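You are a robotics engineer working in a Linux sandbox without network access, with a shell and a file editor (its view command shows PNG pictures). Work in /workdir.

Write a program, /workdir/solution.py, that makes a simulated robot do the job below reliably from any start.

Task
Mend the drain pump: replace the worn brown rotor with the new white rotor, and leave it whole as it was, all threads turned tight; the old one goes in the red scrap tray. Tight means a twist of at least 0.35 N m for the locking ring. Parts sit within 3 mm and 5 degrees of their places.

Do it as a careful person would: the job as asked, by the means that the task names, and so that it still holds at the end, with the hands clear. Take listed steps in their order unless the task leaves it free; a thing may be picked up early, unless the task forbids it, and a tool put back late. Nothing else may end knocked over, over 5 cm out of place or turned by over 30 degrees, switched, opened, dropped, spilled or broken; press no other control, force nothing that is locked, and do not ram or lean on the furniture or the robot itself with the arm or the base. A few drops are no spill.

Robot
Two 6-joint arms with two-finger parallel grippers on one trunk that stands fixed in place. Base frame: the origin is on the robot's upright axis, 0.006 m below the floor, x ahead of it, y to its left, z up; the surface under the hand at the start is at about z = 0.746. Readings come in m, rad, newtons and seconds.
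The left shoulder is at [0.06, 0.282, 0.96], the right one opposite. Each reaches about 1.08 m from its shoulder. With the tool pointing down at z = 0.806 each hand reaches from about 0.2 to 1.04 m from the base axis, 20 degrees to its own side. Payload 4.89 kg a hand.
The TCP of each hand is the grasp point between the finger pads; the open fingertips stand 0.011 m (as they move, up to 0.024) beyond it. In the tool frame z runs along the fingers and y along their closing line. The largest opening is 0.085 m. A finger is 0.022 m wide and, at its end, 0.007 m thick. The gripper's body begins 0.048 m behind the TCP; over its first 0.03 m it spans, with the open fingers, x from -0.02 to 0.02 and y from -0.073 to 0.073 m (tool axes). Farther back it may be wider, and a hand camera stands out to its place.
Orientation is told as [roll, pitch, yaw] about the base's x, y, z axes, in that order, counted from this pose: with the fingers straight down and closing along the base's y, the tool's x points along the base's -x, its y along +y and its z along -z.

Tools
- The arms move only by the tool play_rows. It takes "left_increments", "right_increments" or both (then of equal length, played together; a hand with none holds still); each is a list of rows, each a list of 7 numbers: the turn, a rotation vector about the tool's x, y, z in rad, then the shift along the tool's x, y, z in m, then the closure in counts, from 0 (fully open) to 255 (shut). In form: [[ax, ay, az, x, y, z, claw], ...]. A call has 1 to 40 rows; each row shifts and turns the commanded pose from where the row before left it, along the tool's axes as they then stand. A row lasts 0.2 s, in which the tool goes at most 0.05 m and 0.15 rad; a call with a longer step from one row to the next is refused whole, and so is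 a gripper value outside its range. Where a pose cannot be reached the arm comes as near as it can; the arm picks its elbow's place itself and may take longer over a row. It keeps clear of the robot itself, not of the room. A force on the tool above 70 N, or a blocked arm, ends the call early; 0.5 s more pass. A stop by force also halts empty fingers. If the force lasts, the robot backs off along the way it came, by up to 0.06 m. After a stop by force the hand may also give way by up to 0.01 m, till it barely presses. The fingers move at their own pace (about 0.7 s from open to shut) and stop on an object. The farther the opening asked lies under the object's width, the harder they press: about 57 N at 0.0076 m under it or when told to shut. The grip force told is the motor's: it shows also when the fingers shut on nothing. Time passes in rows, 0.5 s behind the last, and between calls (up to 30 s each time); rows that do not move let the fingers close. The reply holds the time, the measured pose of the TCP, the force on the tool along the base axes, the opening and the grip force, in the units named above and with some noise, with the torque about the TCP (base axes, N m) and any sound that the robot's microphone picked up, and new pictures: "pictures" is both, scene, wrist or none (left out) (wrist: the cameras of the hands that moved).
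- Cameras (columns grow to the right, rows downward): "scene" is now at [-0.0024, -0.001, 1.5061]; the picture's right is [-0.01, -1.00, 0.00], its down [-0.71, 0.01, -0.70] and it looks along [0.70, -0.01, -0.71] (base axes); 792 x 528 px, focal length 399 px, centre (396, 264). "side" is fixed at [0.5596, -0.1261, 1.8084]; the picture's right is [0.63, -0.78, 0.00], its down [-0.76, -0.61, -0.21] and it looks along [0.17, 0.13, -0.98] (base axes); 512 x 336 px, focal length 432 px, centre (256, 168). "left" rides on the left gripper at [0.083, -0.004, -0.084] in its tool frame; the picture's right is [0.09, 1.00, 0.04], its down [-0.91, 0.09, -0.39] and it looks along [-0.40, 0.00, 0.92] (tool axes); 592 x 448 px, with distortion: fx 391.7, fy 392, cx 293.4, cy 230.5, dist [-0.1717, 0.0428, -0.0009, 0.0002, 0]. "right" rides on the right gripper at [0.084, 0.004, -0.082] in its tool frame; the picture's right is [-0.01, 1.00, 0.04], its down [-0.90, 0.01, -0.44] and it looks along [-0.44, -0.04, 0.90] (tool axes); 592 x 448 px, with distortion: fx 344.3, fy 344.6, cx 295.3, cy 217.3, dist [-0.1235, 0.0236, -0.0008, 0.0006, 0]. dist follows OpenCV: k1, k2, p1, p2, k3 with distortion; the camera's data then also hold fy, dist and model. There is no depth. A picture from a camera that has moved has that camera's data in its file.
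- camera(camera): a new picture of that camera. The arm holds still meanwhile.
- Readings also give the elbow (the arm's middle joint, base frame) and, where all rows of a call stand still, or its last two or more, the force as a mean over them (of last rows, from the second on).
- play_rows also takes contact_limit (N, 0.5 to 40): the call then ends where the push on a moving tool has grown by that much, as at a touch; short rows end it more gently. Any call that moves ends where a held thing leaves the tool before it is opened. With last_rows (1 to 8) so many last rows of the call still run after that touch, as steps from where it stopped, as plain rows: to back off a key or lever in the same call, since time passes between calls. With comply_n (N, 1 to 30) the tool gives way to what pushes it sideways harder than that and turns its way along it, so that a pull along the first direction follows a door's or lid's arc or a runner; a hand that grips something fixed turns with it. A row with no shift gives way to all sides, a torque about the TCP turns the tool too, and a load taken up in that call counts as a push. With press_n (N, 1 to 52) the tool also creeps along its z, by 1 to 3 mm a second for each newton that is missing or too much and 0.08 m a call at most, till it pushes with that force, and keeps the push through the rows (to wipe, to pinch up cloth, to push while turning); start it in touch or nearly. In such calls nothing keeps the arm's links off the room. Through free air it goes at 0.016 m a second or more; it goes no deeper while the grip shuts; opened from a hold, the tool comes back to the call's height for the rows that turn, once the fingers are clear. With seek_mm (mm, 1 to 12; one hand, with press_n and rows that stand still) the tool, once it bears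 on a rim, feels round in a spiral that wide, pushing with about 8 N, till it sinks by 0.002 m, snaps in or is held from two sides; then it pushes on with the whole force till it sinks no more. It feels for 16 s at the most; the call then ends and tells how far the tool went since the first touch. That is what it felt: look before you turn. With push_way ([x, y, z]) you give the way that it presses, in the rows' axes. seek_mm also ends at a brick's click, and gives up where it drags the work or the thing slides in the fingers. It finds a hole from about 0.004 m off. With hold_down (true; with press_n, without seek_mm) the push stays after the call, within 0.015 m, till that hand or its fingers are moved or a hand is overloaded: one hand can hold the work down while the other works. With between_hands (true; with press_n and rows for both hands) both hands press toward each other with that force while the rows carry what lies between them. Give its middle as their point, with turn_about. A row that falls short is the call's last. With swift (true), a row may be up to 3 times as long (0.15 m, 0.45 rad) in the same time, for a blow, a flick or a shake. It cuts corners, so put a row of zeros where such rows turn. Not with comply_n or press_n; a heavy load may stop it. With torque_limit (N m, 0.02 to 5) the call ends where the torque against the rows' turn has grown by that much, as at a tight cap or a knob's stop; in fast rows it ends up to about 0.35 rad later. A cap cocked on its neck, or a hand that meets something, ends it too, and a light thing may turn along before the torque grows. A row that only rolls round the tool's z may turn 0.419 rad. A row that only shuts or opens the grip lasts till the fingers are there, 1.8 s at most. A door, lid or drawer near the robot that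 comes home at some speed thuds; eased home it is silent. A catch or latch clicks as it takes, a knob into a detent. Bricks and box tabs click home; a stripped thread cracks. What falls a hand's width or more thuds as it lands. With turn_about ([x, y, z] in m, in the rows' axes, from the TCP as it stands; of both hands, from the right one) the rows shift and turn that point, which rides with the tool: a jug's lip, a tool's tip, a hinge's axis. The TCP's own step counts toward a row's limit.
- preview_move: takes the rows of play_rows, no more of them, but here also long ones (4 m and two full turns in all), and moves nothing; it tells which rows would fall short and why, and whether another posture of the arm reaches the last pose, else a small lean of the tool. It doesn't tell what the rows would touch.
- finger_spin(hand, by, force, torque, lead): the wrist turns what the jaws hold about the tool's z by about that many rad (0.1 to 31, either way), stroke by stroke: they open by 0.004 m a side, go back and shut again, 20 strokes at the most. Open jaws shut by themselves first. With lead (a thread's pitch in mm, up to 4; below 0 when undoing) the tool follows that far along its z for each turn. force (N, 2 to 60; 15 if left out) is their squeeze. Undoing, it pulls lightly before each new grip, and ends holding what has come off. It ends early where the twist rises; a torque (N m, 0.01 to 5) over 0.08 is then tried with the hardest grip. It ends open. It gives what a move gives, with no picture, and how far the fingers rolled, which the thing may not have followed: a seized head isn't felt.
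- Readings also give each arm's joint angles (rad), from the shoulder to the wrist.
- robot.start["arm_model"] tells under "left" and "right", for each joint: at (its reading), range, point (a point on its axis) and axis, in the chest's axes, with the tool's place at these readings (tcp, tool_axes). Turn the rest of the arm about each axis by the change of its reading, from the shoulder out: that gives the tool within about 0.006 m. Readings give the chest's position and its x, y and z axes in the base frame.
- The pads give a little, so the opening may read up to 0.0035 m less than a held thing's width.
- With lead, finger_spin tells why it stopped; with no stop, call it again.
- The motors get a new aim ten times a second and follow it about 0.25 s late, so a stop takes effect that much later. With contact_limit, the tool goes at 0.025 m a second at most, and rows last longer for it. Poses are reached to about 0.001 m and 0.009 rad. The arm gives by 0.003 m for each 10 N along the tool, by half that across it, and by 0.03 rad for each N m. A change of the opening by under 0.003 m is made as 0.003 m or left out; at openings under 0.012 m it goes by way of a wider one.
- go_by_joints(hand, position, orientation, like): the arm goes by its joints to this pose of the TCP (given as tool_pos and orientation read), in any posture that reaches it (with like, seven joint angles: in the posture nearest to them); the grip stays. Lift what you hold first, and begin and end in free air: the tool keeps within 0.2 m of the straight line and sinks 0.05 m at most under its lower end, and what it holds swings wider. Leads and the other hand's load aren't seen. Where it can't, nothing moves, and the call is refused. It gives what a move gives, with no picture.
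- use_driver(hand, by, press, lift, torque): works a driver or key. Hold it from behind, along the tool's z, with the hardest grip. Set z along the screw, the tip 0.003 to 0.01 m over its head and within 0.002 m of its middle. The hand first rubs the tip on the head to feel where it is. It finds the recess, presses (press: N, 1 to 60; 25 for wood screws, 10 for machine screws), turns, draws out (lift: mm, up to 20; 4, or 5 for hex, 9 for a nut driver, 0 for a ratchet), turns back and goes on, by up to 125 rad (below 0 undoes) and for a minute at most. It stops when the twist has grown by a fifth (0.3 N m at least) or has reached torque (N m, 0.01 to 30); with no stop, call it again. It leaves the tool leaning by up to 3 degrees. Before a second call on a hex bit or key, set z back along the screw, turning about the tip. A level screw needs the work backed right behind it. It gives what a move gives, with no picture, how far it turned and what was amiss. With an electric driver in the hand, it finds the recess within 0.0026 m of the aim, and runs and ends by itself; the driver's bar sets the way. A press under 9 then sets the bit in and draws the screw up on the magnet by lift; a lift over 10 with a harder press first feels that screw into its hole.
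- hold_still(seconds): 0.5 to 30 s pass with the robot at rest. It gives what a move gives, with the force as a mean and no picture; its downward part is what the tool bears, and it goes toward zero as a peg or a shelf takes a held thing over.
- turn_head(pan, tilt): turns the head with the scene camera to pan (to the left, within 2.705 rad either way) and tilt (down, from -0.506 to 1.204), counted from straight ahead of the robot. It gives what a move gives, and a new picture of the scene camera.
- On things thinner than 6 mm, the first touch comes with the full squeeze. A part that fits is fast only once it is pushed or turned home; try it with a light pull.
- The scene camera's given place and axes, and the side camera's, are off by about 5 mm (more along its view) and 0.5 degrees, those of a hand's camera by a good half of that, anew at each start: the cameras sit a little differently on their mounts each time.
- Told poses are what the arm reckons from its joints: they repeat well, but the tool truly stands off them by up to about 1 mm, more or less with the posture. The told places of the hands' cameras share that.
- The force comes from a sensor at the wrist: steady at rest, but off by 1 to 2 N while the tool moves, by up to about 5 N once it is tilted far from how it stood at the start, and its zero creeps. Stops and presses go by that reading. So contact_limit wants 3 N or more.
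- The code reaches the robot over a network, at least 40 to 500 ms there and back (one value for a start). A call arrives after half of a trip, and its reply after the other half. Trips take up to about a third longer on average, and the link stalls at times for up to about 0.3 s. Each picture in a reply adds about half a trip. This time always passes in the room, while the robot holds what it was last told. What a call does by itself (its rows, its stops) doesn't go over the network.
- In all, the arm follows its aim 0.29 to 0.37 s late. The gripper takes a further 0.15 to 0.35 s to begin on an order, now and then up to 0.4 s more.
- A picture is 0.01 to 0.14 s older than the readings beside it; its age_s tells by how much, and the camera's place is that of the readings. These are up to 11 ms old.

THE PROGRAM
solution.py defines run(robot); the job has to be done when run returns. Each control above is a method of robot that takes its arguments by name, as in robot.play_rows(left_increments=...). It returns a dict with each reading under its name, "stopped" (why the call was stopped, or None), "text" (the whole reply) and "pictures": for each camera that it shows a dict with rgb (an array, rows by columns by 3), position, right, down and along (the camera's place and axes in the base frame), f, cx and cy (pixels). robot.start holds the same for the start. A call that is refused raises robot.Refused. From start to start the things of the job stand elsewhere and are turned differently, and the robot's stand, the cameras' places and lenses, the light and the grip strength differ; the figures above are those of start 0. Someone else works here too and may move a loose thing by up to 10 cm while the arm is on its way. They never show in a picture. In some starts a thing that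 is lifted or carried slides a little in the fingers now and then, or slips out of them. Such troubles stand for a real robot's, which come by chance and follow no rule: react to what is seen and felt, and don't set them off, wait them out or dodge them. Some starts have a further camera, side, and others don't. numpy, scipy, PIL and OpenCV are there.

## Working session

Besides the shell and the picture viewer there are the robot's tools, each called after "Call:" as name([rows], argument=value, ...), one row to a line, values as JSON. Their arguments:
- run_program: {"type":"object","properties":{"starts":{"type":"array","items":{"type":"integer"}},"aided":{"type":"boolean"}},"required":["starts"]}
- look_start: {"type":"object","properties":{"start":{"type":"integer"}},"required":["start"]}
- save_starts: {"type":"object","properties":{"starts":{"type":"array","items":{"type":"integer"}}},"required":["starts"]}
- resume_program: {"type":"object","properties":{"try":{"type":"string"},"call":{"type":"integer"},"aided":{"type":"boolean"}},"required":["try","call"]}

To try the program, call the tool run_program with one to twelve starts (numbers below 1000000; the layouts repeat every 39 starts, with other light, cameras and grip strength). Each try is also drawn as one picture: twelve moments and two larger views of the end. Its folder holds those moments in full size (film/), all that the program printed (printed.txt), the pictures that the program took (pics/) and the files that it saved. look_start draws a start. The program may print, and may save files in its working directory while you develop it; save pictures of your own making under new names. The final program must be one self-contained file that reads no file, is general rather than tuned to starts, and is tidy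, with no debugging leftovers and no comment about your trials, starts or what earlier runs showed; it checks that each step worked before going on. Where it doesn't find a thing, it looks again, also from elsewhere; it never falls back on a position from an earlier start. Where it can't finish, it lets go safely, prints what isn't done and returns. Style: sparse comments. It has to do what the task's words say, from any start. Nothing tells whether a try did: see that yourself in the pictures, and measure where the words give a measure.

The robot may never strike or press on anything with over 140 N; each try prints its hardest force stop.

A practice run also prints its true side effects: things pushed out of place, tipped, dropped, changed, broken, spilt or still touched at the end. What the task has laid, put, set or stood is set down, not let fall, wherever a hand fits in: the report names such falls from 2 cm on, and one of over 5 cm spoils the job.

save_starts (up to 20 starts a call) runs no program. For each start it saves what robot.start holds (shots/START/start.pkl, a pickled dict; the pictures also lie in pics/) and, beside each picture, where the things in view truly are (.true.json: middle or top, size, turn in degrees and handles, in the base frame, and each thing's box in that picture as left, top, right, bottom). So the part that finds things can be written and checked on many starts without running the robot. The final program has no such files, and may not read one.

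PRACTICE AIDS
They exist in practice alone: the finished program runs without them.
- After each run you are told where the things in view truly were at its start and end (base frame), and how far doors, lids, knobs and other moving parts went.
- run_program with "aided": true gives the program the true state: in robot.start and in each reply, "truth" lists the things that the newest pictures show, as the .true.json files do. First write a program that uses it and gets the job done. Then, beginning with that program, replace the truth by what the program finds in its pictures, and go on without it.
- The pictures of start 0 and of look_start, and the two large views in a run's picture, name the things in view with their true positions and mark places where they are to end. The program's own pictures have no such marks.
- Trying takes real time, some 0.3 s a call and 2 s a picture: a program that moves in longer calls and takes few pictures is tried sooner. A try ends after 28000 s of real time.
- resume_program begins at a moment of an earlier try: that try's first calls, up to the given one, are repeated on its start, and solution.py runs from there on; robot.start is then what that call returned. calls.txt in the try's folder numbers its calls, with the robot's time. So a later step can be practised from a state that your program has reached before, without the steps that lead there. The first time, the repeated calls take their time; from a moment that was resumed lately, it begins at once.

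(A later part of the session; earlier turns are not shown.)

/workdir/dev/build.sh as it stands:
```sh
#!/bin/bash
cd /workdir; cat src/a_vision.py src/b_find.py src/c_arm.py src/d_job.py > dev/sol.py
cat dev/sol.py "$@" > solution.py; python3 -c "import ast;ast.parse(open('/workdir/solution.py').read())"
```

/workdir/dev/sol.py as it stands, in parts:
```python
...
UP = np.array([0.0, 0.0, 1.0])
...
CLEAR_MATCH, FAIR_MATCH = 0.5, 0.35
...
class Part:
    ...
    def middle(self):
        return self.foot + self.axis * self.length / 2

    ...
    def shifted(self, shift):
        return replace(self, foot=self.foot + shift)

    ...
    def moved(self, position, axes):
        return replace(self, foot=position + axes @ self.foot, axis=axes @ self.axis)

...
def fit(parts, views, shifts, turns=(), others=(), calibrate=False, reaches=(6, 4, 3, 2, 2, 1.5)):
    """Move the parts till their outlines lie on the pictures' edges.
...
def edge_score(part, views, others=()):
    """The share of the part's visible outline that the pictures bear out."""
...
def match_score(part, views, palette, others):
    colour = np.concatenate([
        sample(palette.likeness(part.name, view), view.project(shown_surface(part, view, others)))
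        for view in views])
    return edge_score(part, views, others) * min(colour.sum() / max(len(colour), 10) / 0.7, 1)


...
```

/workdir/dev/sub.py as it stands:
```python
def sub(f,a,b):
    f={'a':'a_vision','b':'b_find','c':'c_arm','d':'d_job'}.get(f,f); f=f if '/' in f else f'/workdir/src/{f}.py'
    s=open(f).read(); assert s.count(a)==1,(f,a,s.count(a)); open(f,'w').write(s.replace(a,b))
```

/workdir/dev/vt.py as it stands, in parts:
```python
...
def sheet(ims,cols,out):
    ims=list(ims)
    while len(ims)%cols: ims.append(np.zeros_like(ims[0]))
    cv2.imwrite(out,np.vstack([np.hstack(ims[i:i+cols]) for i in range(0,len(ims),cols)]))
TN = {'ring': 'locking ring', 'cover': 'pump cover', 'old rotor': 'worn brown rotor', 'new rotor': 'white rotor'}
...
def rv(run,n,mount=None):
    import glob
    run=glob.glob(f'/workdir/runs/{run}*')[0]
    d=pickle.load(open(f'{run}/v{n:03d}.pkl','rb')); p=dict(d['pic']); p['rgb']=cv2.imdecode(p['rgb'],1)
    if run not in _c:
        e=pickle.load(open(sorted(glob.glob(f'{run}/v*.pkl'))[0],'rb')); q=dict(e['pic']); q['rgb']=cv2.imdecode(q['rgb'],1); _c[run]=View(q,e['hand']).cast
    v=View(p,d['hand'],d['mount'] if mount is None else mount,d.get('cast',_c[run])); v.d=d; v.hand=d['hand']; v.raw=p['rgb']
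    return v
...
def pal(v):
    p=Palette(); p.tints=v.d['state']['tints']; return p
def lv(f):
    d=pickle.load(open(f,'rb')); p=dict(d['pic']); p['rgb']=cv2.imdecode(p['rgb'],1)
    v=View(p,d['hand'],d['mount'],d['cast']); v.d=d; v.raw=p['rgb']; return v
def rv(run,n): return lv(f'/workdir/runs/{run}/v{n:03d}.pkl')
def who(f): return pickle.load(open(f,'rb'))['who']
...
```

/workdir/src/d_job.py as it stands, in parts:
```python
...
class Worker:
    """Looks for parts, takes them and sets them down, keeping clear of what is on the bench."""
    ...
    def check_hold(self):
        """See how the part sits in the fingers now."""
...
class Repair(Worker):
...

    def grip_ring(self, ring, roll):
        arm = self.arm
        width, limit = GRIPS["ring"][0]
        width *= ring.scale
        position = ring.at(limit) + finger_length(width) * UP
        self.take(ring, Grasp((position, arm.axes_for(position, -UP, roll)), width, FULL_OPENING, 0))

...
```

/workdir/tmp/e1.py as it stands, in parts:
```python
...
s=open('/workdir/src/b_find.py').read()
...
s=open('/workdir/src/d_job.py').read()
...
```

View /workdir/tmp/s12.png

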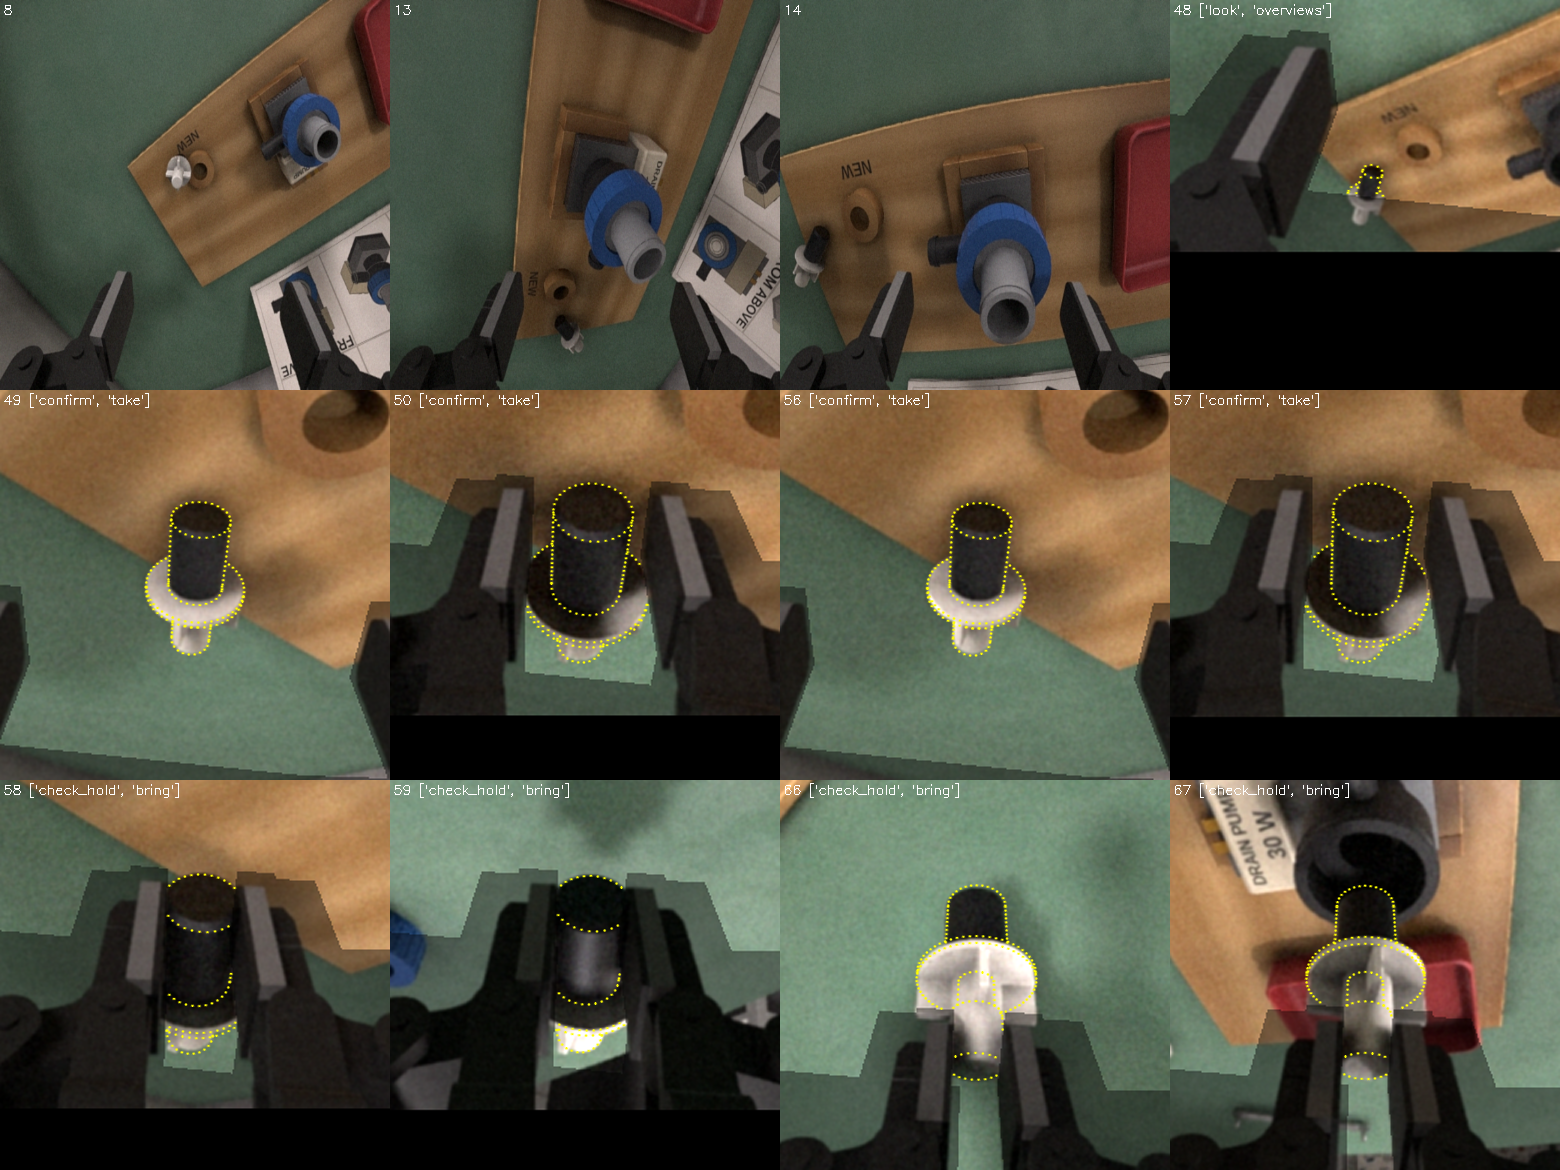

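```bash
cd /workdir && cat > dev/t2.py <<'E'
from vt import *
import glob
rng=np.random.default_rng(0)
res={}
for f in sorted(glob.glob('/workdir/runs/024*/v*.pkl'))+sorted(glob.glob('/workdir/runs/018*/v*.pkl')):
    w=who(f)
    if w[0]!='confirm': continue
    v=lv(f); s=v.d['state']
    parts=[Part(n,*p,s['scale']) for n,p in s['parts'].items()]
    tcp=v.hand[0]
    part=min(parts,key=lambda p:np.linalg.norm((p.middle-tcp)[:2])-0.01*(p.name=='ring' and 'grip_ring' in w)-0.001*p.middle[2]/0.01)
    hous=Part('housing',s['origin'],UP,s['scale'])
    others=[p for p in parts if p is not part]+[hous]
    seen,=fit([part],[v],0.003*np.eye(3),(),others)
    e=edge_score(seen,[v],others); m=match_score(seen,[v],pal(v),others)
    a=rng.uniform(0,6.28); d=rng.uniform(0.008,0.04)
    wrong=part.shifted(d*np.array([np.cos(a),np.sin(a),0]))
    sw,=fit([wrong],[v],0.003*np.eye(3),(),others)
    ew=edge_score(sw,[v],others)*(np.linalg.norm(sw.foot-wrong.foot)<0.004)
    res.setdefault(part.name,[]).append((e,m,np.linalg.norm(seen.foot-part.foot)*1000,ew))
for n,r in res.items():
    r=np.array(r); print(n,len(r),'edge',np.sort(r[:,0])[:4].round(2),'match',np.sort(r[:,1])[:4].round(2),'dist',np.sort(r[:,2])[-4:].round(1),'wrong',np.sort(r[:,3])[-4:].round(2))
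E
cd dev && ./py t2.py
```

```text
ring 92 edge [0.53 0.55 0.55 0.55] match [0.31 0.37 0.43 0.44] dist [0.9 1.  1.  1.1] wrong [0.19 0.2  0.2  0.23]
cover 60 edge [0.58 0.61 0.63 0.65] match [0.58 0.61 0.63 0.65] dist [0.8 0.9 1.  1.1] wrong [0.16 0.17 0.18 0.2 ]
old rotor 30 edge [0.52 0.53 0.56 0.56] match [0.52 0.52 0.56 0.56] dist [1.2 1.5 1.5 2.2] wrong [0.2  0.21 0.22 0.25]
new rotor 34 edge [0.47 0.49 0.58 0.6 ] match [0.23 0.25 0.58 0.6 ] dist [1.3 1.4 2.  2.3] wrong [0.18 0.19 0.2  0.21]
```

```bash
cd /workdir && cat dev/sub.py && cat > dev/e1.py <<'E'
from sub import sub
sub('d','''        if (np.linalg.norm(seen.foot - part.foot) > 0.004
                or match_score(seen, views, self.palette, others) < 0.7 * FAIR_MATCH):''','''        if np.linalg.norm(seen.foot - part.foot) > 0.004 or edge_score(seen, views, others) < 0.9 * FAIR_MATCH:''')
sub('b','''def match_score(part, views, palette, others):''','''def match_score(part, views, palette, others, least_colour=0.0):''')
sub('b','''min(colour.sum() / max(len(colour), 10) / 0.7, 1)''','''np.clip(colour.sum() / max(len(colour), 10) / 0.7, least_colour, 1)''')
sub('d','''match_score(fitted, views, self.palette, ()) - doubt''','''match_score(fitted, views, self.palette, (), 0.65) - doubt''')
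E
cd dev && ./py e1.py && cd .. && dev/build.sh dev/debug.py && cat > dev/t3.py <<'E'
from vt import *
import glob
class A: pass
res={}
for f in sorted(glob.glob('/workdir/runs/024*/v*.pkl')):
    w=who(f)
    if w[0]!='check_hold': continue
    v=lv(f); s=v.d['state']
    arm=A(); arm.position,arm.axes,arm.width=v.hand; arm.pose=v.hand[:2]; arm.picture=lambda: lv(f)
    wk=Worker(arm,None); wk.palette=pal(v); wk.held=Part(*s['held'],s['scale'])
    import sol
    sc=[]; old=sol.best_match
    def bm(g,j):
        r=old(g,j); sc.append(r[0]); return r
    sol.best_match=bm
    try: wk.check_hold()
    except Hitch as h: print(f,h)
    sol.best_match=old
    p=wk.held.moved(*arm.pose); t=v.d['truth'].get(TN[p.name])
    res.setdefault(p.name,[]).append((sc[0],np.linalg.norm((p.middle-t['centre'])[:2])*1000,abs(p.middle-t['centre'])[2]*1000))
for n,r in res.items():
    r=np.array(r); print(n,len(r),'score',np.sort(r[:,0])[:4].round(2),'xy',np.sort(r[:,1])[-5:].round(1),'z',np.sort(r[:,2])[-4:].round(1))
E
cd dev && ./py t3.py
```

```text
def sub(f,a,b):
    f={'a':'a_vision','b':'b_find','c':'c_arm','d':'d_job'}.get(f,f); f=f if '/' in f else f'/workdir/src/{f}.py'
    s=open(f).read(); assert s.count(a)==1,(f,a,s.count(a)); open(f,'w').write(s.replace(a,b))
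ring 48 score [0.5  0.5  0.56 0.56] xy [1.1 1.2 1.3 1.4 1.5] z [1.  1.2 1.3 1.3]
cover 48 score [0.58 0.63 0.65 0.66] xy [1.4 1.5 1.7 1.7 1.8] z [1.6 1.6 2.2 4. ]
old rotor 24 score [0.58 0.6  0.66 0.67] xy [1.8 1.9 1.9 1.9 2.1] z [2.1 2.4 2.5 2.5]
new rotor 26 score [0.5  0.51 0.52 0.55] xy [1.2 1.4 1.4 1.9 2. ] z [1.7 1.7 2.  2.1]
```

```bash
cd /workdir && grep -H "hold cover" runs/024*/printed.txt | awk -F'ERR' '{split($2,a,"]"); gsub(/\[/,"",a[1]); split(a[1],b," "); if (b[3]>2||b[3]<-2) print $0}' | cut -c1-260
```

```text
runs/024_start12/printed.txt:[ 482.4 c226 v74] hold cover mid [ 0.6202 -0.0193  0.793 ] tilt 1.4  ERR [-1.8 -0.3  4. ] truetilt 0 yaw -44.0 in hand [ 0.8 -0.4 42.1] [1.4 0.1] best 0.59 of 11 first [0.5, 0.54]
runs/024_start5/printed.txt:[ 223.0 c94 v25] hold cover mid [ 0.77   -0.1261  0.8752] tilt 0.1  ERR [ 0.  -0.1  2.2] truetilt 0 yaw -50.0 in hand [-0.8 -0.1 45.9] [0.1 0.4] best 0.83 of 11 first [0.39, 0.46]
```

Call:
run_program(starts=[14,15,16,17,20,22,23,24,25,26,27,28], aided=true)

```text
start 14: the program ran to its end; ended at 610 s after 316 calls; force stops 0; side effects: none; picture: runs/025_start14/film.png
truly, at the start (base frame, m): white rotor middle [0.88, -0.315, 0.78], turned -98.0 degrees; pump cover middle [0.776, -0.177, 0.843], turned -50.0 degrees; locking ring middle [0.776, -0.177, 0.828], turned 80.0 degrees; worn brown rotor middle [0.776, -0.177, 0.81], turned -50.0 degrees; red scrap tray top [0.686, -0.039, 0.754], turned 118.0 degrees; long silver link middle [0.555, 0.169, 0.751], turned -117.0 degrees; red scrap tray middle [0.686, -0.039, 0.763], turned 118.0 degrees; pump motor middle [0.797, -0.173, 0.789], turned -50.0 degrees
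truly, at the end (base frame, m): white rotor middle [0.776, -0.177, 0.81], turned -100.0 degrees; pump cover middle [0.776, -0.176, 0.843], turned -55.0 degrees; locking ring middle [0.776, -0.177, 0.827], turned 130.0 degrees; worn brown rotor middle [0.683, -0.045, 0.784], turned -65.0 degrees; red scrap tray top [0.686, -0.039, 0.754], turned 118.0 degrees; pump motor middle [0.798, -0.173, 0.789], turned -51.0 degrees; pump work board middle [0.807, -0.151, 0.755], turned -50.0 degrees; red scrap tray middle [0.686, -0.039, 0.763], turned 118.0 degrees

start 15: the program ran to its end; ended at 570 s after 299 calls; force stops 0; side effects: none; picture: runs/025_start15/film.png
truly, at the start (base frame, m): white rotor middle [0.956, -0.094, 0.778], turned 155.0 degrees; pump cover middle [0.812, -0.002, 0.841], turned -49.0 degrees; locking ring middle [0.812, -0.002, 0.826], turned 41.0 degrees; red scrap tray top [0.726, 0.153, 0.753], turned 134.0 degrees; red scrap tray middle [0.726, 0.153, 0.762], turned 134.0 degrees; long silver link middle [0.635, 0.429, 0.75], turned -166.0 degrees; drain pump leaflet middle [0.969, 0.299, 0.87], turned -43.0 degrees; pump motor middle [0.833, 0.003, 0.787], turned -49.0 degrees; pump work board middle [0.841, 0.024, 0.754], turned -49.0 degrees
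truly, at the end (base frame, m): white rotor middle [0.812, -0.002, 0.808], turned 154.0 degrees; pump cover middle [0.812, -0.002, 0.841], turned -49.0 degrees; locking ring middle [0.812, -0.002, 0.826], turned 168.0 degrees; worn brown rotor middle [0.722, 0.147, 0.782], turned -32.0 degrees; red scrap tray top [0.727, 0.153, 0.753], turned 134.0 degrees; pump motor middle [0.833, 0.002, 0.787], turned -49.0 degrees; pump work board middle [0.842, 0.024, 0.754], turned -49.0 degrees; red scrap tray middle [0.727, 0.153, 0.762], turned 134.0 degrees; long silver link middle [0.635, 0.429, 0.75], turned -166.0 degrees

start 16: the program ran to its end; ended at 587 s after 282 calls; force stops 0; side effects: none; picture: runs/025_start16/film.png
truly, at the start (base frame, m): white rotor middle [0.866, -0.116, 0.779], turned -124.0 degrees; pump cover middle [0.751, 0.047, 0.84], turned -44.0 degrees; locking ring middle [0.751, 0.047, 0.826], turned 155.0 degrees; worn brown rotor middle [0.751, 0.047, 0.808], turned -44.0 degrees; red scrap tray top [0.644, 0.17, 0.755], turned 134.0 degrees; red scrap tray middle [0.644, 0.17, 0.764], turned 134.0 degrees; pump motor middle [0.771, 0.053, 0.788], turned -44.0 degrees; pump work board middle [0.778, 0.075, 0.755], turned -44.0 degrees; long silver link middle [0.537, 0.469, 0.75], turned -94.0 degrees
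truly, at the end (base frame, m): white rotor middle [0.751, 0.047, 0.808], turned -125.0 degrees; pump cover middle [0.751, 0.047, 0.84], turned -46.0 degrees; locking ring middle [0.751, 0.047, 0.825], turned -178.0 degrees; worn brown rotor middle [0.642, 0.167, 0.783], turned -38.0 degrees; red scrap tray top [0.645, 0.17, 0.755], turned 134.0 degrees; pump motor middle [0.771, 0.053, 0.788], turned -45.0 degrees; pump work board middle [0.778, 0.075, 0.755], turned -44.0 degrees; red scrap tray middle [0.645, 0.17, 0.764], turned 134.0 degrees; long silver link middle [0.537, 0.469, 0.75], turned -94.0 degrees

start 17: the program ran to its end; ended at 661 s after 338 calls; force stops 0; side effects: none; picture: runs/025_start17/film.png
truly, at the start (base frame, m): white rotor middle [0.921, -0.117, 0.778], turned 155.0 degrees; pump cover middle [0.78, 0.006, 0.837], turned -38.0 degrees; locking ring middle [0.78, 0.006, 0.823], turned -38.0 degrees; red scrap tray top [0.666, 0.121, 0.756], turned -37.0 degrees; red scrap tray middle [0.666, 0.121, 0.765], turned -37.0 degrees; long silver link middle [0.52, 0.401, 0.751], turned -141.0 degrees; pump motor middle [0.799, 0.014, 0.787], turned -38.0 degrees; pump work board middle [0.804, 0.036, 0.755], turned -38.0 degrees
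truly, at the end (base frame, m): white rotor middle [0.781, 0.007, 0.806], turned 154.0 degrees; pump cover middle [0.78, 0.007, 0.837], turned -47.0 degrees; locking ring middle [0.781, 0.007, 0.823], turned -48.0 degrees; worn brown rotor middle [0.66, 0.122, 0.783], turned 0.0 degrees; red scrap tray top [0.666, 0.122, 0.756], turned -37.0 degrees; pump motor middle [0.799, 0.014, 0.787], turned -39.0 degrees; pump work board middle [0.804, 0.036, 0.755], turned -38.0 degrees; red scrap tray middle [0.666, 0.122, 0.765], turned -37.0 degrees; long silver link middle [0.52, 0.401, 0.751], turned -141.0 degrees

start 20: the program ran to its end; ended at 640 s after 334 calls; force stops 0; side effects: none; picture: runs/025_start20/film.png
truly, at the start (base frame, m): white rotor middle [0.964, -0.179, 0.78], turned -2.0 degrees; pump cover middle [0.805, -0.049, 0.846], turned -42.0 degrees; locking ring middle [0.805, -0.049, 0.832], turned -122.0 degrees; red scrap tray top [0.711, 0.09, 0.753], turned 138.0 degrees; red scrap tray middle [0.711, 0.09, 0.762], turned 138.0 degrees; long silver link middle [0.597, 0.365, 0.748], turned -85.0 degrees
truly, at the end (base frame, m): white rotor middle [0.804, -0.051, 0.811], turned -19.0 degrees; pump cover middle [0.805, -0.05, 0.846], turned -47.0 degrees; locking ring middle [0.805, -0.05, 0.83], turned -153.0 degrees; worn brown rotor middle [0.698, 0.078, 0.783], turned -46.0 degrees; red scrap tray top [0.711, 0.089, 0.753], turned 138.0 degrees; pump motor middle [0.826, -0.043, 0.789], turned -43.0 degrees; pump work board middle [0.833, -0.019, 0.753], turned -42.0 degrees; red scrap tray middle [0.711, 0.089, 0.762], turned 138.0 degrees; long silver link middle [0.597, 0.365, 0.748], turned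 -85.0 degrees

start 22: the program ran to its end; ended at 566 s after 272 calls; force stops 0; side effects: none; picture: runs/025_start22/film.png
truly, at the start (base frame, m): white rotor middle [0.87, -0.359, 0.786], turned -168.0 degrees; pump cover middle [0.837, -0.159, 0.847], turned -65.0 degrees; locking ring middle [0.837, -0.159, 0.833], turned -132.0 degrees; red scrap tray top [0.777, -0.022, 0.762], turned -59.0 degrees; long silver link middle [0.62, 0.206, 0.758], turned -160.0 degrees; red scrap tray middle [0.777, -0.022, 0.77], turned -59.0 degrees
truly, at the end (base frame, m): white rotor middle [0.836, -0.159, 0.815], turned -170.0 degrees; pump cover middle [0.836, -0.159, 0.847], turned -64.0 degrees; locking ring middle [0.837, -0.159, 0.832], turned -101.0 degrees; worn brown rotor middle [0.78, -0.027, 0.79], turned -75.0 degrees; red scrap tray top [0.777, -0.021, 0.762], turned -60.0 degrees; pump motor middle [0.857, -0.16, 0.795], turned -66.0 degrees; pump work board middle [0.871, -0.142, 0.762], turned -65.0 degrees; red scrap tray middle [0.777, -0.021, 0.77], turned -60.0 degrees

start 23: the program ran to its end; ended at 596 s after 289 calls; force stops 0; side effects: none; picture: runs/025_start23/film.png
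truly, at the start (base frame, m): white rotor middle [0.865, -0.205, 0.776], turned -158.0 degrees; pump cover middle [0.781, -0.049, 0.839], turned -45.0 degrees; locking ring middle [0.781, -0.049, 0.825], turned 140.0 degrees; worn brown rotor middle [0.781, -0.049, 0.806], turned -45.0 degrees; red scrap tray top [0.667, 0.069, 0.75], turned 140.0 degrees; long silver link middle [0.549, 0.329, 0.746], turned -96.0 degrees; red scrap tray middle [0.667, 0.069, 0.759], turned 140.0 degrees; pump motor middle [0.801, -0.043, 0.785], turned -45.0 degrees; pump work board middle [0.809, -0.021, 0.75], turned -45.0 degrees
truly, at the end (base frame, m): white rotor middle [0.781, -0.049, 0.806], turned -165.0 degrees; pump cover middle [0.78, -0.05, 0.839], turned -48.0 degrees; locking ring middle [0.781, -0.049, 0.824], turned 105.0 degrees; worn brown rotor middle [0.669, 0.071, 0.78], turned -31.0 degrees; red scrap tray top [0.668, 0.069, 0.75], turned 140.0 degrees; pump motor middle [0.802, -0.043, 0.785], turned -46.0 degrees; pump work board middle [0.81, -0.021, 0.75], turned -45.0 degrees; red scrap tray middle [0.668, 0.069, 0.759], turned 140.0 degrees; long silver link middle [0.549, 0.329, 0.746], turned -96.0 degrees

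start 24: the program ran to its end; ended at 577 s after 302 calls; force stops 0; side effects: none; picture: runs/025_start24/film.png
truly, at the start (base frame, m): white rotor middle [0.839, -0.315, 0.76], turned -159.0 degrees; pump cover middle [0.84, -0.142, 0.833], turned -48.0 degrees; locking ring middle [0.84, -0.142, 0.818], turned -48.0 degrees; red scrap tray top [0.762, 0.004, 0.747], turned 145.0 degrees; long silver link middle [0.703, 0.254, 0.745], turned 161.0 degrees; red scrap tray middle [0.762, 0.004, 0.756], turned 145.0 degrees
truly, at the end (base frame, m): white rotor middle [0.839, -0.142, 0.801], turned -160.0 degrees; pump cover middle [0.839, -0.142, 0.833], turned -49.0 degrees; locking ring middle [0.84, -0.143, 0.818], turned 25.0 degrees; worn brown rotor middle [0.758, 0.005, 0.776], turned -24.0 degrees; red scrap tray top [0.762, 0.004, 0.747], turned 145.0 degrees; pump motor middle [0.86, -0.138, 0.78], turned -49.0 degrees; pump work board middle [0.868, -0.117, 0.748], turned -48.0 degrees; red scrap tray middle [0.762, 0.004, 0.756], turned 145.0 degrees

start 25: the program ran to its end; ended at 641 s after 331 calls; force stops 0; side effects: none; picture: runs/025_start25/film.png
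truly, at the start (base frame, m): white rotor middle [0.959, -0.194, 0.776], turned -43.0 degrees; pump cover middle [0.812, -0.068, 0.841], turned -48.0 degrees; locking ring middle [0.812, -0.068, 0.825], turned 43.0 degrees; red scrap tray top [0.714, 0.071, 0.75], turned 126.0 degrees; long silver link middle [0.634, 0.246, 0.746], turned 174.0 degrees; red scrap tray middle [0.714, 0.071, 0.759], turned 126.0 degrees
truly, at the end (base frame, m): white rotor middle [0.813, -0.068, 0.807], turned -44.0 degrees; pump cover middle [0.814, -0.068, 0.841], turned -50.0 degrees; locking ring middle [0.813, -0.068, 0.825], turned -14.0 degrees; worn brown rotor middle [0.711, 0.068, 0.78], turned -19.0 degrees; red scrap tray top [0.715, 0.071, 0.75], turned 126.0 degrees; pump motor middle [0.834, -0.063, 0.785], turned -49.0 degrees; pump work board middle [0.843, -0.04, 0.75], turned -48.0 degrees; red scrap tray middle [0.715, 0.071, 0.759], turned 126.0 degrees

start 26: the program ran to its end; ended at 634 s after 269 calls; force stops 0; side effects: none; picture: runs/025_start26/film.png
truly, at the start (base frame, m): white rotor middle [0.949, -0.217, 0.789], turned 99.0 degrees; pump cover middle [0.832, -0.039, 0.851], turned -51.0 degrees; locking ring middle [0.832, -0.039, 0.837], turned -125.0 degrees; red scrap tray top [0.74, 0.098, 0.764], turned -44.0 degrees; red scrap tray middle [0.74, 0.098, 0.772], turned -44.0 degrees; long silver link middle [0.627, 0.33, 0.761], turned 150.0 degrees; pump motor middle [0.853, -0.035, 0.798], turned -51.0 degrees
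truly, at the end (base frame, m): white rotor middle [0.833, -0.039, 0.818], turned 96.0 degrees; pump cover middle [0.833, -0.039, 0.851], turned -51.0 degrees; locking ring middle [0.832, -0.039, 0.835], turned -95.0 degrees; worn brown rotor middle [0.737, 0.098, 0.792], turned -20.0 degrees; red scrap tray top [0.739, 0.097, 0.764], turned -44.0 degrees; pump motor middle [0.853, -0.035, 0.798], turned -51.0 degrees; pump work board middle [0.863, -0.014, 0.764], turned -50.0 degrees; red scrap tray middle [0.739, 0.097, 0.772], turned -44.0 degrees; long silver link middle [0.627, 0.33, 0.761], turned 150.0 degrees

start 27: the program ran to its end; ended at 577 s after 294 calls; force stops 0; side effects: none; picture: runs/025_start27/film.png
truly, at the start (base frame, m): white rotor middle [0.887, -0.158, 0.787], turned -95.0 degrees; pump cover middle [0.814, -0.057, 0.849], turned -35.0 degrees; locking ring middle [0.814, -0.057, 0.834], turned -35.0 degrees; red scrap tray top [0.701, 0.045, 0.763], turned 145.0 degrees; long silver link middle [0.641, 0.363, 0.76], turned -142.0 degrees; red scrap tray middle [0.701, 0.045, 0.772], turned 145.0 degrees; drain pump leaflet middle [0.969, 0.23, 0.88], turned -44.0 degrees
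truly, at the end (base frame, m): white rotor middle [0.814, -0.057, 0.817], turned -97.0 degrees; pump cover middle [0.815, -0.057, 0.849], turned -36.0 degrees; locking ring middle [0.815, -0.057, 0.834], turned -82.0 degrees; worn brown rotor middle [0.694, 0.036, 0.791], turned -42.0 degrees; red scrap tray top [0.702, 0.045, 0.763], turned 145.0 degrees; pump motor middle [0.834, -0.048, 0.796], turned -36.0 degrees; pump work board middle [0.837, -0.025, 0.763], turned -35.0 degrees; red scrap tray middle [0.702, 0.045, 0.772], turned 145.0 degrees; long silver link middle [0.641, 0.363, 0.76], turned -142.0 degrees

start 28: the program ran to its end; ended at 545 s after 273 calls; force stops 0; side effects: none; picture: runs/025_start28/film.png
truly, at the start (base frame, m): white rotor middle [0.929, -0.169, 0.779], turned 112.0 degrees; pump cover middle [0.786, -0.002, 0.847], turned -43.0 degrees; locking ring middle [0.786, -0.002, 0.83], turned -43.0 degrees; worn brown rotor middle [0.786, -0.002, 0.811], turned -43.0 degrees; red scrap tray top [0.662, 0.119, 0.753], turned 120.0 degrees; red scrap tray middle [0.662, 0.119, 0.762], turned 120.0 degrees; long silver link middle [0.535, 0.406, 0.748], turned -87.0 degrees; pump motor middle [0.808, 0.005, 0.789], turned -43.0 degrees
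truly, at the end (base frame, m): white rotor middle [0.786, -0.002, 0.811], turned 111.0 degrees; pump cover middle [0.786, -0.001, 0.847], turned -46.0 degrees; locking ring middle [0.787, -0.002, 0.83], turned 123.0 degrees; worn brown rotor middle [0.659, 0.118, 0.784], turned -25.0 degrees; red scrap tray top [0.663, 0.12, 0.753], turned 120.0 degrees; pump motor middle [0.809, 0.005, 0.789], turned -44.0 degrees; pump work board middle [0.816, 0.029, 0.753], turned -43.0 degrees; red scrap tray middle [0.663, 0.12, 0.762], turned 120.0 degrees; long silver link middle [0.535, 0.406, 0.748], turned -87.0 degrees
```

```bash
cd /workdir && cat > dev/short.sh <<'E'
#!/bin/bash
for d in "$@"; do echo "## $(basename $d) $(grep -o 'arm [a-z]* rough' $d/printed.txt) taps $(grep tap_in $d/printed.txt | awk '{printf "%s/%s ", $(NF-2), $NF}') tw $(grep twist $d/printed.txt | awk '{printf "%s ", $NF}') minscore $(grep -o 'best [0-9.]* of' $d/printed.txt | awk '{print $2}' | sort -n | head -3 | tr '\n' ' ')"; grep "While\|Not done\|ABORT\|NONE\|   !\|Error" $d/printed.txt | grep -v "changed by as much\|torque grew by" | cut -c1-${W:-170}; done
E
chmod +x dev/short.sh; dev/short.sh runs/025*
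```

```text
## 025_start14 arm right rough taps -5.2/2 -1.8/18 -3.8/2  tw -0.06 0.27 0.3 0.48 0.43 0.31 0.58 0.54 0.64  minscore 0 0 0 
## 025_start15 arm right rough taps -3.6/6 -3.4/2 -1.7/2  tw -0.01 0.33 0.36 0.46 0.51 0.55 0.49 0.62  minscore 0 0 0 
## 025_start16 arm right rough taps -3.1/2 -3.9/2 -2.9/2  tw -0.04 0.3 0.4 0.39 0.55 0.59 0.64  minscore 0 0 0 
## 025_start17 arm right rough taps -4.0/2 -4.6/2 -2.9/2  tw 0.0 0.34 0.47 0.53 0.57 0.63  minscore 0 0 0 
[ 357.3 c180 v57]    ! stopped in row 5 (right hand): the held thing left the tool
While trying to put back the cover: the part slipped out of the fingers.
[ 401.3 c204 v66]    ! stopped in row 8 (right hand): the held thing left the tool
While trying to put back the cover: the part slipped out of the fingers.
While trying to put back the cover: the cover is no longer where it was.
## 025_start20 arm right rough taps -4.5/2 -2.3/2 -3.0/2  tw 0.01 0.38 0.45 0.42 0.53 0.48 0.36 0.3 0.34 0.36 0.41 0.4 0.57 0.52 0.55 0.97  minscore 0 0 0 
## 025_start22 arm right rough taps -5.1/2 -1.0/2 -2.9/2  tw -0.04 0.38 0.5 0.6 0.69  minscore 0 0 0 
## 025_start23 arm right rough taps -3.5/2 -5.1/2 -3.0/2  tw -0.0 0.25 0.4 0.44 0.55 0.49 0.54 0.65  minscore 0 0 0 
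## 025_start24 arm right rough taps -4.1/2 -1.3/2 -1.1/2  tw -0.04 0.42 0.46 0.53 0.45 0.69  minscore 0 0 0 
While trying to put back the cover: the cover is no longer where it was.
## 025_start25 arm right rough taps -4.8/2 -3.6/2 -0.3/2  tw -0.05 0.2 0.24 0.28 0.33 0.36 0.43 0.49 0.73  minscore 0 0 0 
[ 251.9 c123 v36]    ! heard: thud | stopped in row 9 (right hand): the held thing left the tool
While trying to put the worn rotor in the scrap tray: the part slipped out of the fingers.
[ 265.9 c131 v39] examine old rotor NONE best 0.2 of 22 first [0.0, 0.0]
## 025_start26 arm right rough taps -4.5/2 -1.7/2 -3.3/2  tw -0.0 0.57 0.64  minscore 0 0 0 
## 025_start27 arm right rough taps -4.0/2 -4.4/2 -3.0/2  tw -0.01 0.53 0.48 0.57 0.41 0.75  minscore 0 0 0 
## 025_start28 arm right rough taps -5.8/2 -1.3/2 -1.9/2  tw -0.05 0.17 0.5 0.73  minscore 0 0 0 
```

```bash
cd /workdir && awk '/== put back the cover/,/== screw/' runs/025_start17/printed.txt | cut -c1-215; echo; awk '/== put back the cover/,/tap_in/' runs/025_start24/printed.txt | cut -c1-215; echo;  awk '/== put the worn/,/== put in/' runs/025_start25/printed.txt | cut -c1-215
```

```text
[ 335.8 c167 v52] == put back the cover cpu 11.3
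[ 344.0 c171 v54] examine cover mid [ 0.5871 -0.0405  0.7615] tilt 0.0  ERR [ 0.1 -0.5  0.5] truetilt 0 yaw -37.0 best 0.82 of 2 first [0.82, 0.81]
[ 346.1 c173 v55] confirm best 0 of 0 first []
[ 350.8 c176 v56] confirm best 0 of 0 first []
[ 352.6 c177 v56] took cover slant 0 tilt 0 roll -0.11 w 0.0233 0.0238 in hand [-0.1  0.1 42.7] F [0.32 0.45 1.  ]
[ 354.9 c179 v57] hold cover mid [ 0.5876 -0.0413  0.7909] tilt 0.3  ERR [ 0.6 -0.3 -0.1] truetilt 0 yaw -38.0 in hand [-0.4 -0.2 43.4] [-0.1 -0.2] best 0.74 of 11 first [0.19, 0.29]
[ 357.3 c180 v57]    ! stopped in row 5 (right hand): the held thing left the tool
While trying to put back the cover: the part slipped out of the fingers.
[ 368.1 c186 v59] examine new rotor mid [0.7805 0.0066 0.8077] tilt 0.0  ERR [ 0.5 -0.4  1.7] truetilt 0 yaw 156.0 best 0.7 of 2 first [0.7, 0.69]
[ 368.1 c186 v59] centre housing [0.1 0.1 0. ]
[ 376.5 c190 v61] examine cover mid [ 0.5307 -0.079   0.7615] tilt 0.0  ERR [-0.3  0.   0.5] truetilt 0 yaw -45.0 best 0.86 of 11 first [0.0, 0.0]
[ 386.0 c194 v63] examine cover mid [ 0.5306 -0.0794  0.7615] tilt 0.0  ERR [-0.4 -0.4  0.5] truetilt 0 yaw -45.0 best 0.83 of 2 first [0.82, 0.83]
[ 388.0 c196 v64] confirm best 0 of 0 first []
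[ 393.7 c200 v65] confirm best 0 of 0 first []
[ 396.3 c201 v65] took cover slant 0 tilt 0 roll -0.13 w 0.0226 0.0238 in hand [ 0.1 -0.  42.6] F [-0.03  0.13  0.99]
[ 398.5 c203 v66] hold cover mid [ 0.5302 -0.0801  0.7907] tilt 0.5  ERR [ 0.2 -1.1  0.7] truetilt 0 yaw -45.0 in hand [ 0.9 -0.4 42.8] [-0.3 -0.2] best 0.77 of 11 first [0.09, 0.44]
[ 401.3 c204 v66]    ! stopped in row 8 (right hand): the held thing left the tool
While trying to put back the cover: the part slipped out of the fingers.
[ 412.1 c210 v68] examine new rotor mid [0.7804 0.0064 0.8081] tilt 0.0  ERR [ 0.4 -0.6  2.1] truetilt 0 yaw 156.0 best 0.71 of 2 first [0.71, 0.71]
[ 412.1 c210 v68] centre housing [-0.  -0.2  0. ]
[ 420.4 c214 v70] examine cover mid [ 0.5324 -0.077   0.7614] tilt 0.0  ERR [ 0.4 -0.   0.4] truetilt 0 yaw -45.0 best 0.82 of 6 first [0.38, 0.39]
While trying to put back the cover: the cover is no longer where it was.
[ 430.5 c220 v73] examine cover mid [ 0.6045 -0.1247  0.7621] tilt 0.0  ERR [-1.5 -0.7  1.1] truetilt 0 yaw -45.0 best 0.8 of 11 first [0.0, 0.0]
[ 440.2 c224 v75] examine cover mid [ 0.6056 -0.1247  0.7616] tilt 0.0  ERR [-0.4 -0.7  0.6] truetilt 0 yaw -45.0 best 0.81 of 2 first [0.81, 0.8]
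[ 442.5 c226 v76] confirm best 0 of 0 first []
[ 448.2 c230 v77] confirm best 0 of 0 first []
[ 450.1 c231 v77] took cover slant 0 tilt 0 roll 0.02 w 0.0233 0.0238 in hand [ 0.3  0.3 42.7] F [0.19 0.14 0.55]
[ 452.3 c233 v78] hold cover mid [ 0.6057 -0.1254  0.7906] tilt 0.2  ERR [-0.3 -0.4  0.6] truetilt 0 yaw -45.0 in hand [ 0.1 -0.4 43.4] [-0.2 -0.4] best 0.84 of 11 first [0.14, 0.4]
[ 458.8 c235 v79] hold cover mid [0.7812 0.005  0.866 ] tilt 0.2  ERR [ 0.2 -1.   0. ] truetilt 0 yaw -45.0 in hand [-0.3 -0.6 44. ] [-0.2 -0.2] best 0.72 of 11 first [0.41, 0.46]
[ 462.6 c237 v79] feel False -18.0 [0.7794 0.0067 0.8714] F [0.1 0.4 0.1]
[ 464.8 c238 v79] feel False -10.2 [0.7799 0.0069 0.8614] F [0.1 0.4 0.6]
[ 468.4 c240 v79] tap_in True -4.6 calls 2
[ 468.4 c240 v79] let go cover [0.7803 0.0063 0.8164] F [0.57 0.59 1.88]
[ 480.8 c247 v81] examine cover mid [0.78   0.0064 0.8378] tilt 0.0  ERR [-0.  -0.6  0.8] truetilt 0 yaw -45.0 best 0.77 of 2 first [0.77, 0.75]
[ 480.8 c247 v81] centre cover [-0.4  0.6  0.2]
[ 480.8 c247 v81] == screw the locking ring tight cpu 20.7

[ 322.3 c169 v51] == put back the cover cpu 11.8
[ 330.2 c173 v53] examine cover mid [ 0.6287 -0.1379  0.7535] tilt 0.0  ERR [ 0.7 -0.9  0.5] truetilt 0 yaw -48.0 best 0.84 of 2 first [0.84, 0.84]
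While trying to put back the cover: the cover is no longer where it was.
[ 339.5 c179 v56] examine cover mid [ 0.5861 -0.2089  0.7536] tilt 0.0  ERR [0.1 0.1 0.6] truetilt 0 yaw -47.0 best 0.82 of 11 first [0.0, 0.0]
[ 349.1 c183 v58] examine cover mid [ 0.5862 -0.209   0.7537] tilt 0.0  ERR [0.2 0.  0.7] truetilt 0 yaw -47.0 best 0.84 of 2 first [0.84, 0.84]
[ 351.1 c185 v59] confirm best 0 of 0 first []
[ 355.5 c188 v60] confirm best 0 of 0 first []
[ 357.2 c189 v60] took cover slant 0 tilt 0 roll -0.12 w 0.0232 0.025 in hand [-0.1 -0.4 43.4] F [-0.19  0.84  0.64]
[ 359.4 c191 v61] hold cover mid [ 0.5865 -0.2087  0.7829] tilt 0.2  ERR [ 0.5 -0.7 -0.1] truetilt 0 yaw -47.0 in hand [-0.5 -0.  43.9] [0.3 0.1] best 0.86 of 11 first [0.12, 0.36]
[ 366.0 c193 v62] hold cover mid [ 0.8399 -0.1434  0.8637] tilt 0.2  ERR [ 0.9 -0.4  0.7] truetilt 0 yaw -47.0 in hand [-0.4 -0.5 43.7] [0.3 0.1] best 0.77 of 11 first [0.35, 0.36]
[ 370.7 c196 v62] feel False -19.0 [ 0.8399 -0.1423  0.8669] F [0.1 0.9 1.3]
[ 373.1 c197 v62]    ! stopped in row 8 (right hand): the force on the tool changed by as much as was asked
[ 373.1 c197 v62] feel True -11.4 [ 0.8395 -0.1427  0.8585] F [-0.5  0.3  0.7]
[ 376.5 c199 v62] tap_in True -1.3 calls 2

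[ 216.6 c103 v28] == put the worn rotor in the scrap tray cpu 7.7
[ 219.4 c105 v29] tray [0.7136 0.0698 0.7602] [0.114 0.134 0.028] [0.714, 0.071, 0.759]
[ 227.3 c109 v31] examine old rotor mid [ 0.8129 -0.0683  0.8074] tilt 0.0  ERR [ 0.9 -0.3  0.4] truetilt 0 yaw -48.0 best 0.68 of 2 first [0.68, 0.68]
[ 229.5 c111 v32] confirm best 0 of 0 first []
[ 234.1 c114 v33] confirm best 0 of 0 first []
[ 236.0 c115 v33] took old rotor slant 0 tilt 0 roll 0.01 w 0.0141 0.0143 in hand [ 0.3 -0.2 72. ] F [-0.25 -0.04  0.81]
[ 251.9 c123 v36]    ! heard: thud | stopped in row 9 (right hand): the held thing left the tool
While trying to put the worn rotor in the scrap tray: the part slipped out of the fingers.
[ 256.3 c126 v37] tray [0.7106 0.0698 0.7602] [0.114 0.134 0.028] [0.714, 0.071, 0.759]
[ 265.9 c131 v39] examine old rotor NONE best 0.2 of 22 first [0.0, 0.0]
[ 278.2 c137 v42] examine old rotor mid [0.48   0.1099 0.7503] tilt 75.0  ERR [ 1.  -0.1  0.3] truetilt 76 yaw 82.0 best 0.62 of 5 first [0.62, 0.62]
[ 281.8 c139 v43] confirm best 0 of 0 first []
[ 287.8 c143 v44] confirm best 0 of 0 first []
[ 289.6 c144 v44] took old rotor slant 40 tilt 35 roll 0.11 w 0.0145 0.0143 in hand [-39.2   0.2  62.8] F [-0.15  0.97  0.2 ]
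[ 295.8 c147 v45] tray [0.7106 0.0668 0.7602] [0.114 0.134 0.028] [0.714, 0.071, 0.759]
[ 295.8 c148 v46] hold old rotor mid [0.6514 0.0673 0.9164] tilt 41.1  ERR [ 1.4  0.3 -1.6] truetilt 41 yaw 46.0 in hand [-40.9   0.4  63.7] [37.3 -0.1] best 0.69 of 11 first [0.15, 0.37]
[ 300.6 c150 v47] hold old rotor mid [0.7102 0.0662 0.8235] tilt 0.4  ERR [ 0.2 -0.8 -1.5] truetilt 0 yaw -18.0 in hand [-41.2   0.5  63.7] [37.7 -0.1] best 0.63 of 11 first [0.18, 0.08]
[ 305.1 c152 v47] feel False -39.3 [0.7195 0.0609 0.8312] F [ 0.9 -1.5 -1.1]
[ 307.6 c153 v47]    ! stopped in row 9 (right hand): the force on the tool changed by as much as was asked
[ 307.6 c153 v47] feel True -26.0 [0.7194 0.0607 0.8241] F [ 1.1 -1.5 -0.4]
[ 307.6 c153 v47] let go old rotor [0.7106 0.067  0.749 ] F [ 1.1 -1.5 -0.4]
[ 314.7 c157 v48] tray [0.7136 0.0668 0.7602] [0.114 0.134 0.028] [0.714, 0.071, 0.759]
[ 323.8 c162 v50] examine old rotor mid [0.711  0.0673 0.7803] tilt 0.0  ERR [ 1.  -0.7  0.3] truetilt 0 yaw -19.0 best 0.62 of 2 first [0.62, 0.61]
[ 323.8 c162 v50] == put in the new rotor cpu 13.7
```

```bash
cd /workdir && cat > dev/t1.py <<'E'
from vt import *
ims=[]
for n in (29,34,35,36,38,39,40,41,47):
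    v=rv('025_start25',n)
    im=cv2.resize(v.raw[:,:,::-1],(444,336)); cv2.putText(im,f"{n} {v.d['who'][1:3]}",(3,14),0,0.45,(255,255,255),1); ims.append(im)
sheet(ims,3,'/workdir/tmp/s25.png')
E
cd dev && ./py t1.py; cd ..; for d in runs/024* runs/025*; do awk '/took old rotor/{a=$0; getline; print substr(a,1,22), substr($0,1,40)}' $d/printed.txt | head -1; done
```

```text
[ 231.7 c117 v33] took [ 251.2 c128 v38] tray [0.6786 0.0087 0.
[ 236.7 c113 v33] took [ 243.5 c116 v34] tray [0.7341 0.0501 0.
[ 250.6 c118 v37] took [ 257.4 c121 v38] tray [0.7218 0.1309 0.
[ 234.6 c117 v33] took [ 242.0 c122 v35] tray [0.5224 0.1282 0.
[ 223.1 c108 v33] took [ 228.7 c111 v34] tray [0.6035 0.1777 0.
[ 239.5 c111 v33] took [ 252.3 c118 v36] tray [ 0.6108 -0.2753 
[ 244.4 c120 v33] took [ 251.1 c123 v34] tray [0.7311 0.0517 0.
[ 271.6 c118 v33] took [ 286.1 c125 v36] tray [0.6688 0.0304 0.
[ 261.5 c111 v33] took [ 269.1 c114 v34] tray [0.6944 0.1722 0.
[ 242.7 c114 v33] took [ 255.7 c121 v36] tray [0.6657 0.1597 0.
[ 236.2 c112 v33] took [ 254.5 c121 v37] tray [0.7125 0.0027 0.
[ 220.2 c110 v33] took [ 238.5 c119 v37] tray [0.6816 0.1309 0.
[ 238.3 c112 v33] took [ 255.9 c121 v37] tray [ 0.6823 -0.0448 
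[ 232.9 c115 v33] took [ 239.5 c118 v34] tray [0.7223 0.1471 0.
[ 232.7 c106 v33] took [ 239.4 c109 v34] tray [0.6429 0.1667 0.
[ 231.0 c111 v33] took [ 248.1 c120 v37] tray [0.6604 0.1215 0.
[ 225.2 c106 v33] took [ 238.8 c113 v36] tray [0.6982 0.0783 0.
[ 229.8 c107 v33] took [ 247.1 c116 v37] tray [ 0.7797 -0.026  
[ 232.7 c108 v33] took [ 239.4 c111 v34] tray [0.6695 0.0702 0.
[ 227.5 c115 v33] took [ 239.6 c122 v36] tray [0.7584 0.0055 0.
[ 236.0 c115 v33] took [ 251.9 c123 v36]    ! heard: thud | sto
[ 249.8 c106 v33] took [ 276.2 c117 v38] tray [0.7398 0.1005 0.
[ 234.3 c114 v33] took [ 246.3 c121 v36] tray [0.6938 0.0368 0.
[ 228.3 c113 v33] took [ 235.3 c116 v34] tray [0.6599 0.1174 0.
```

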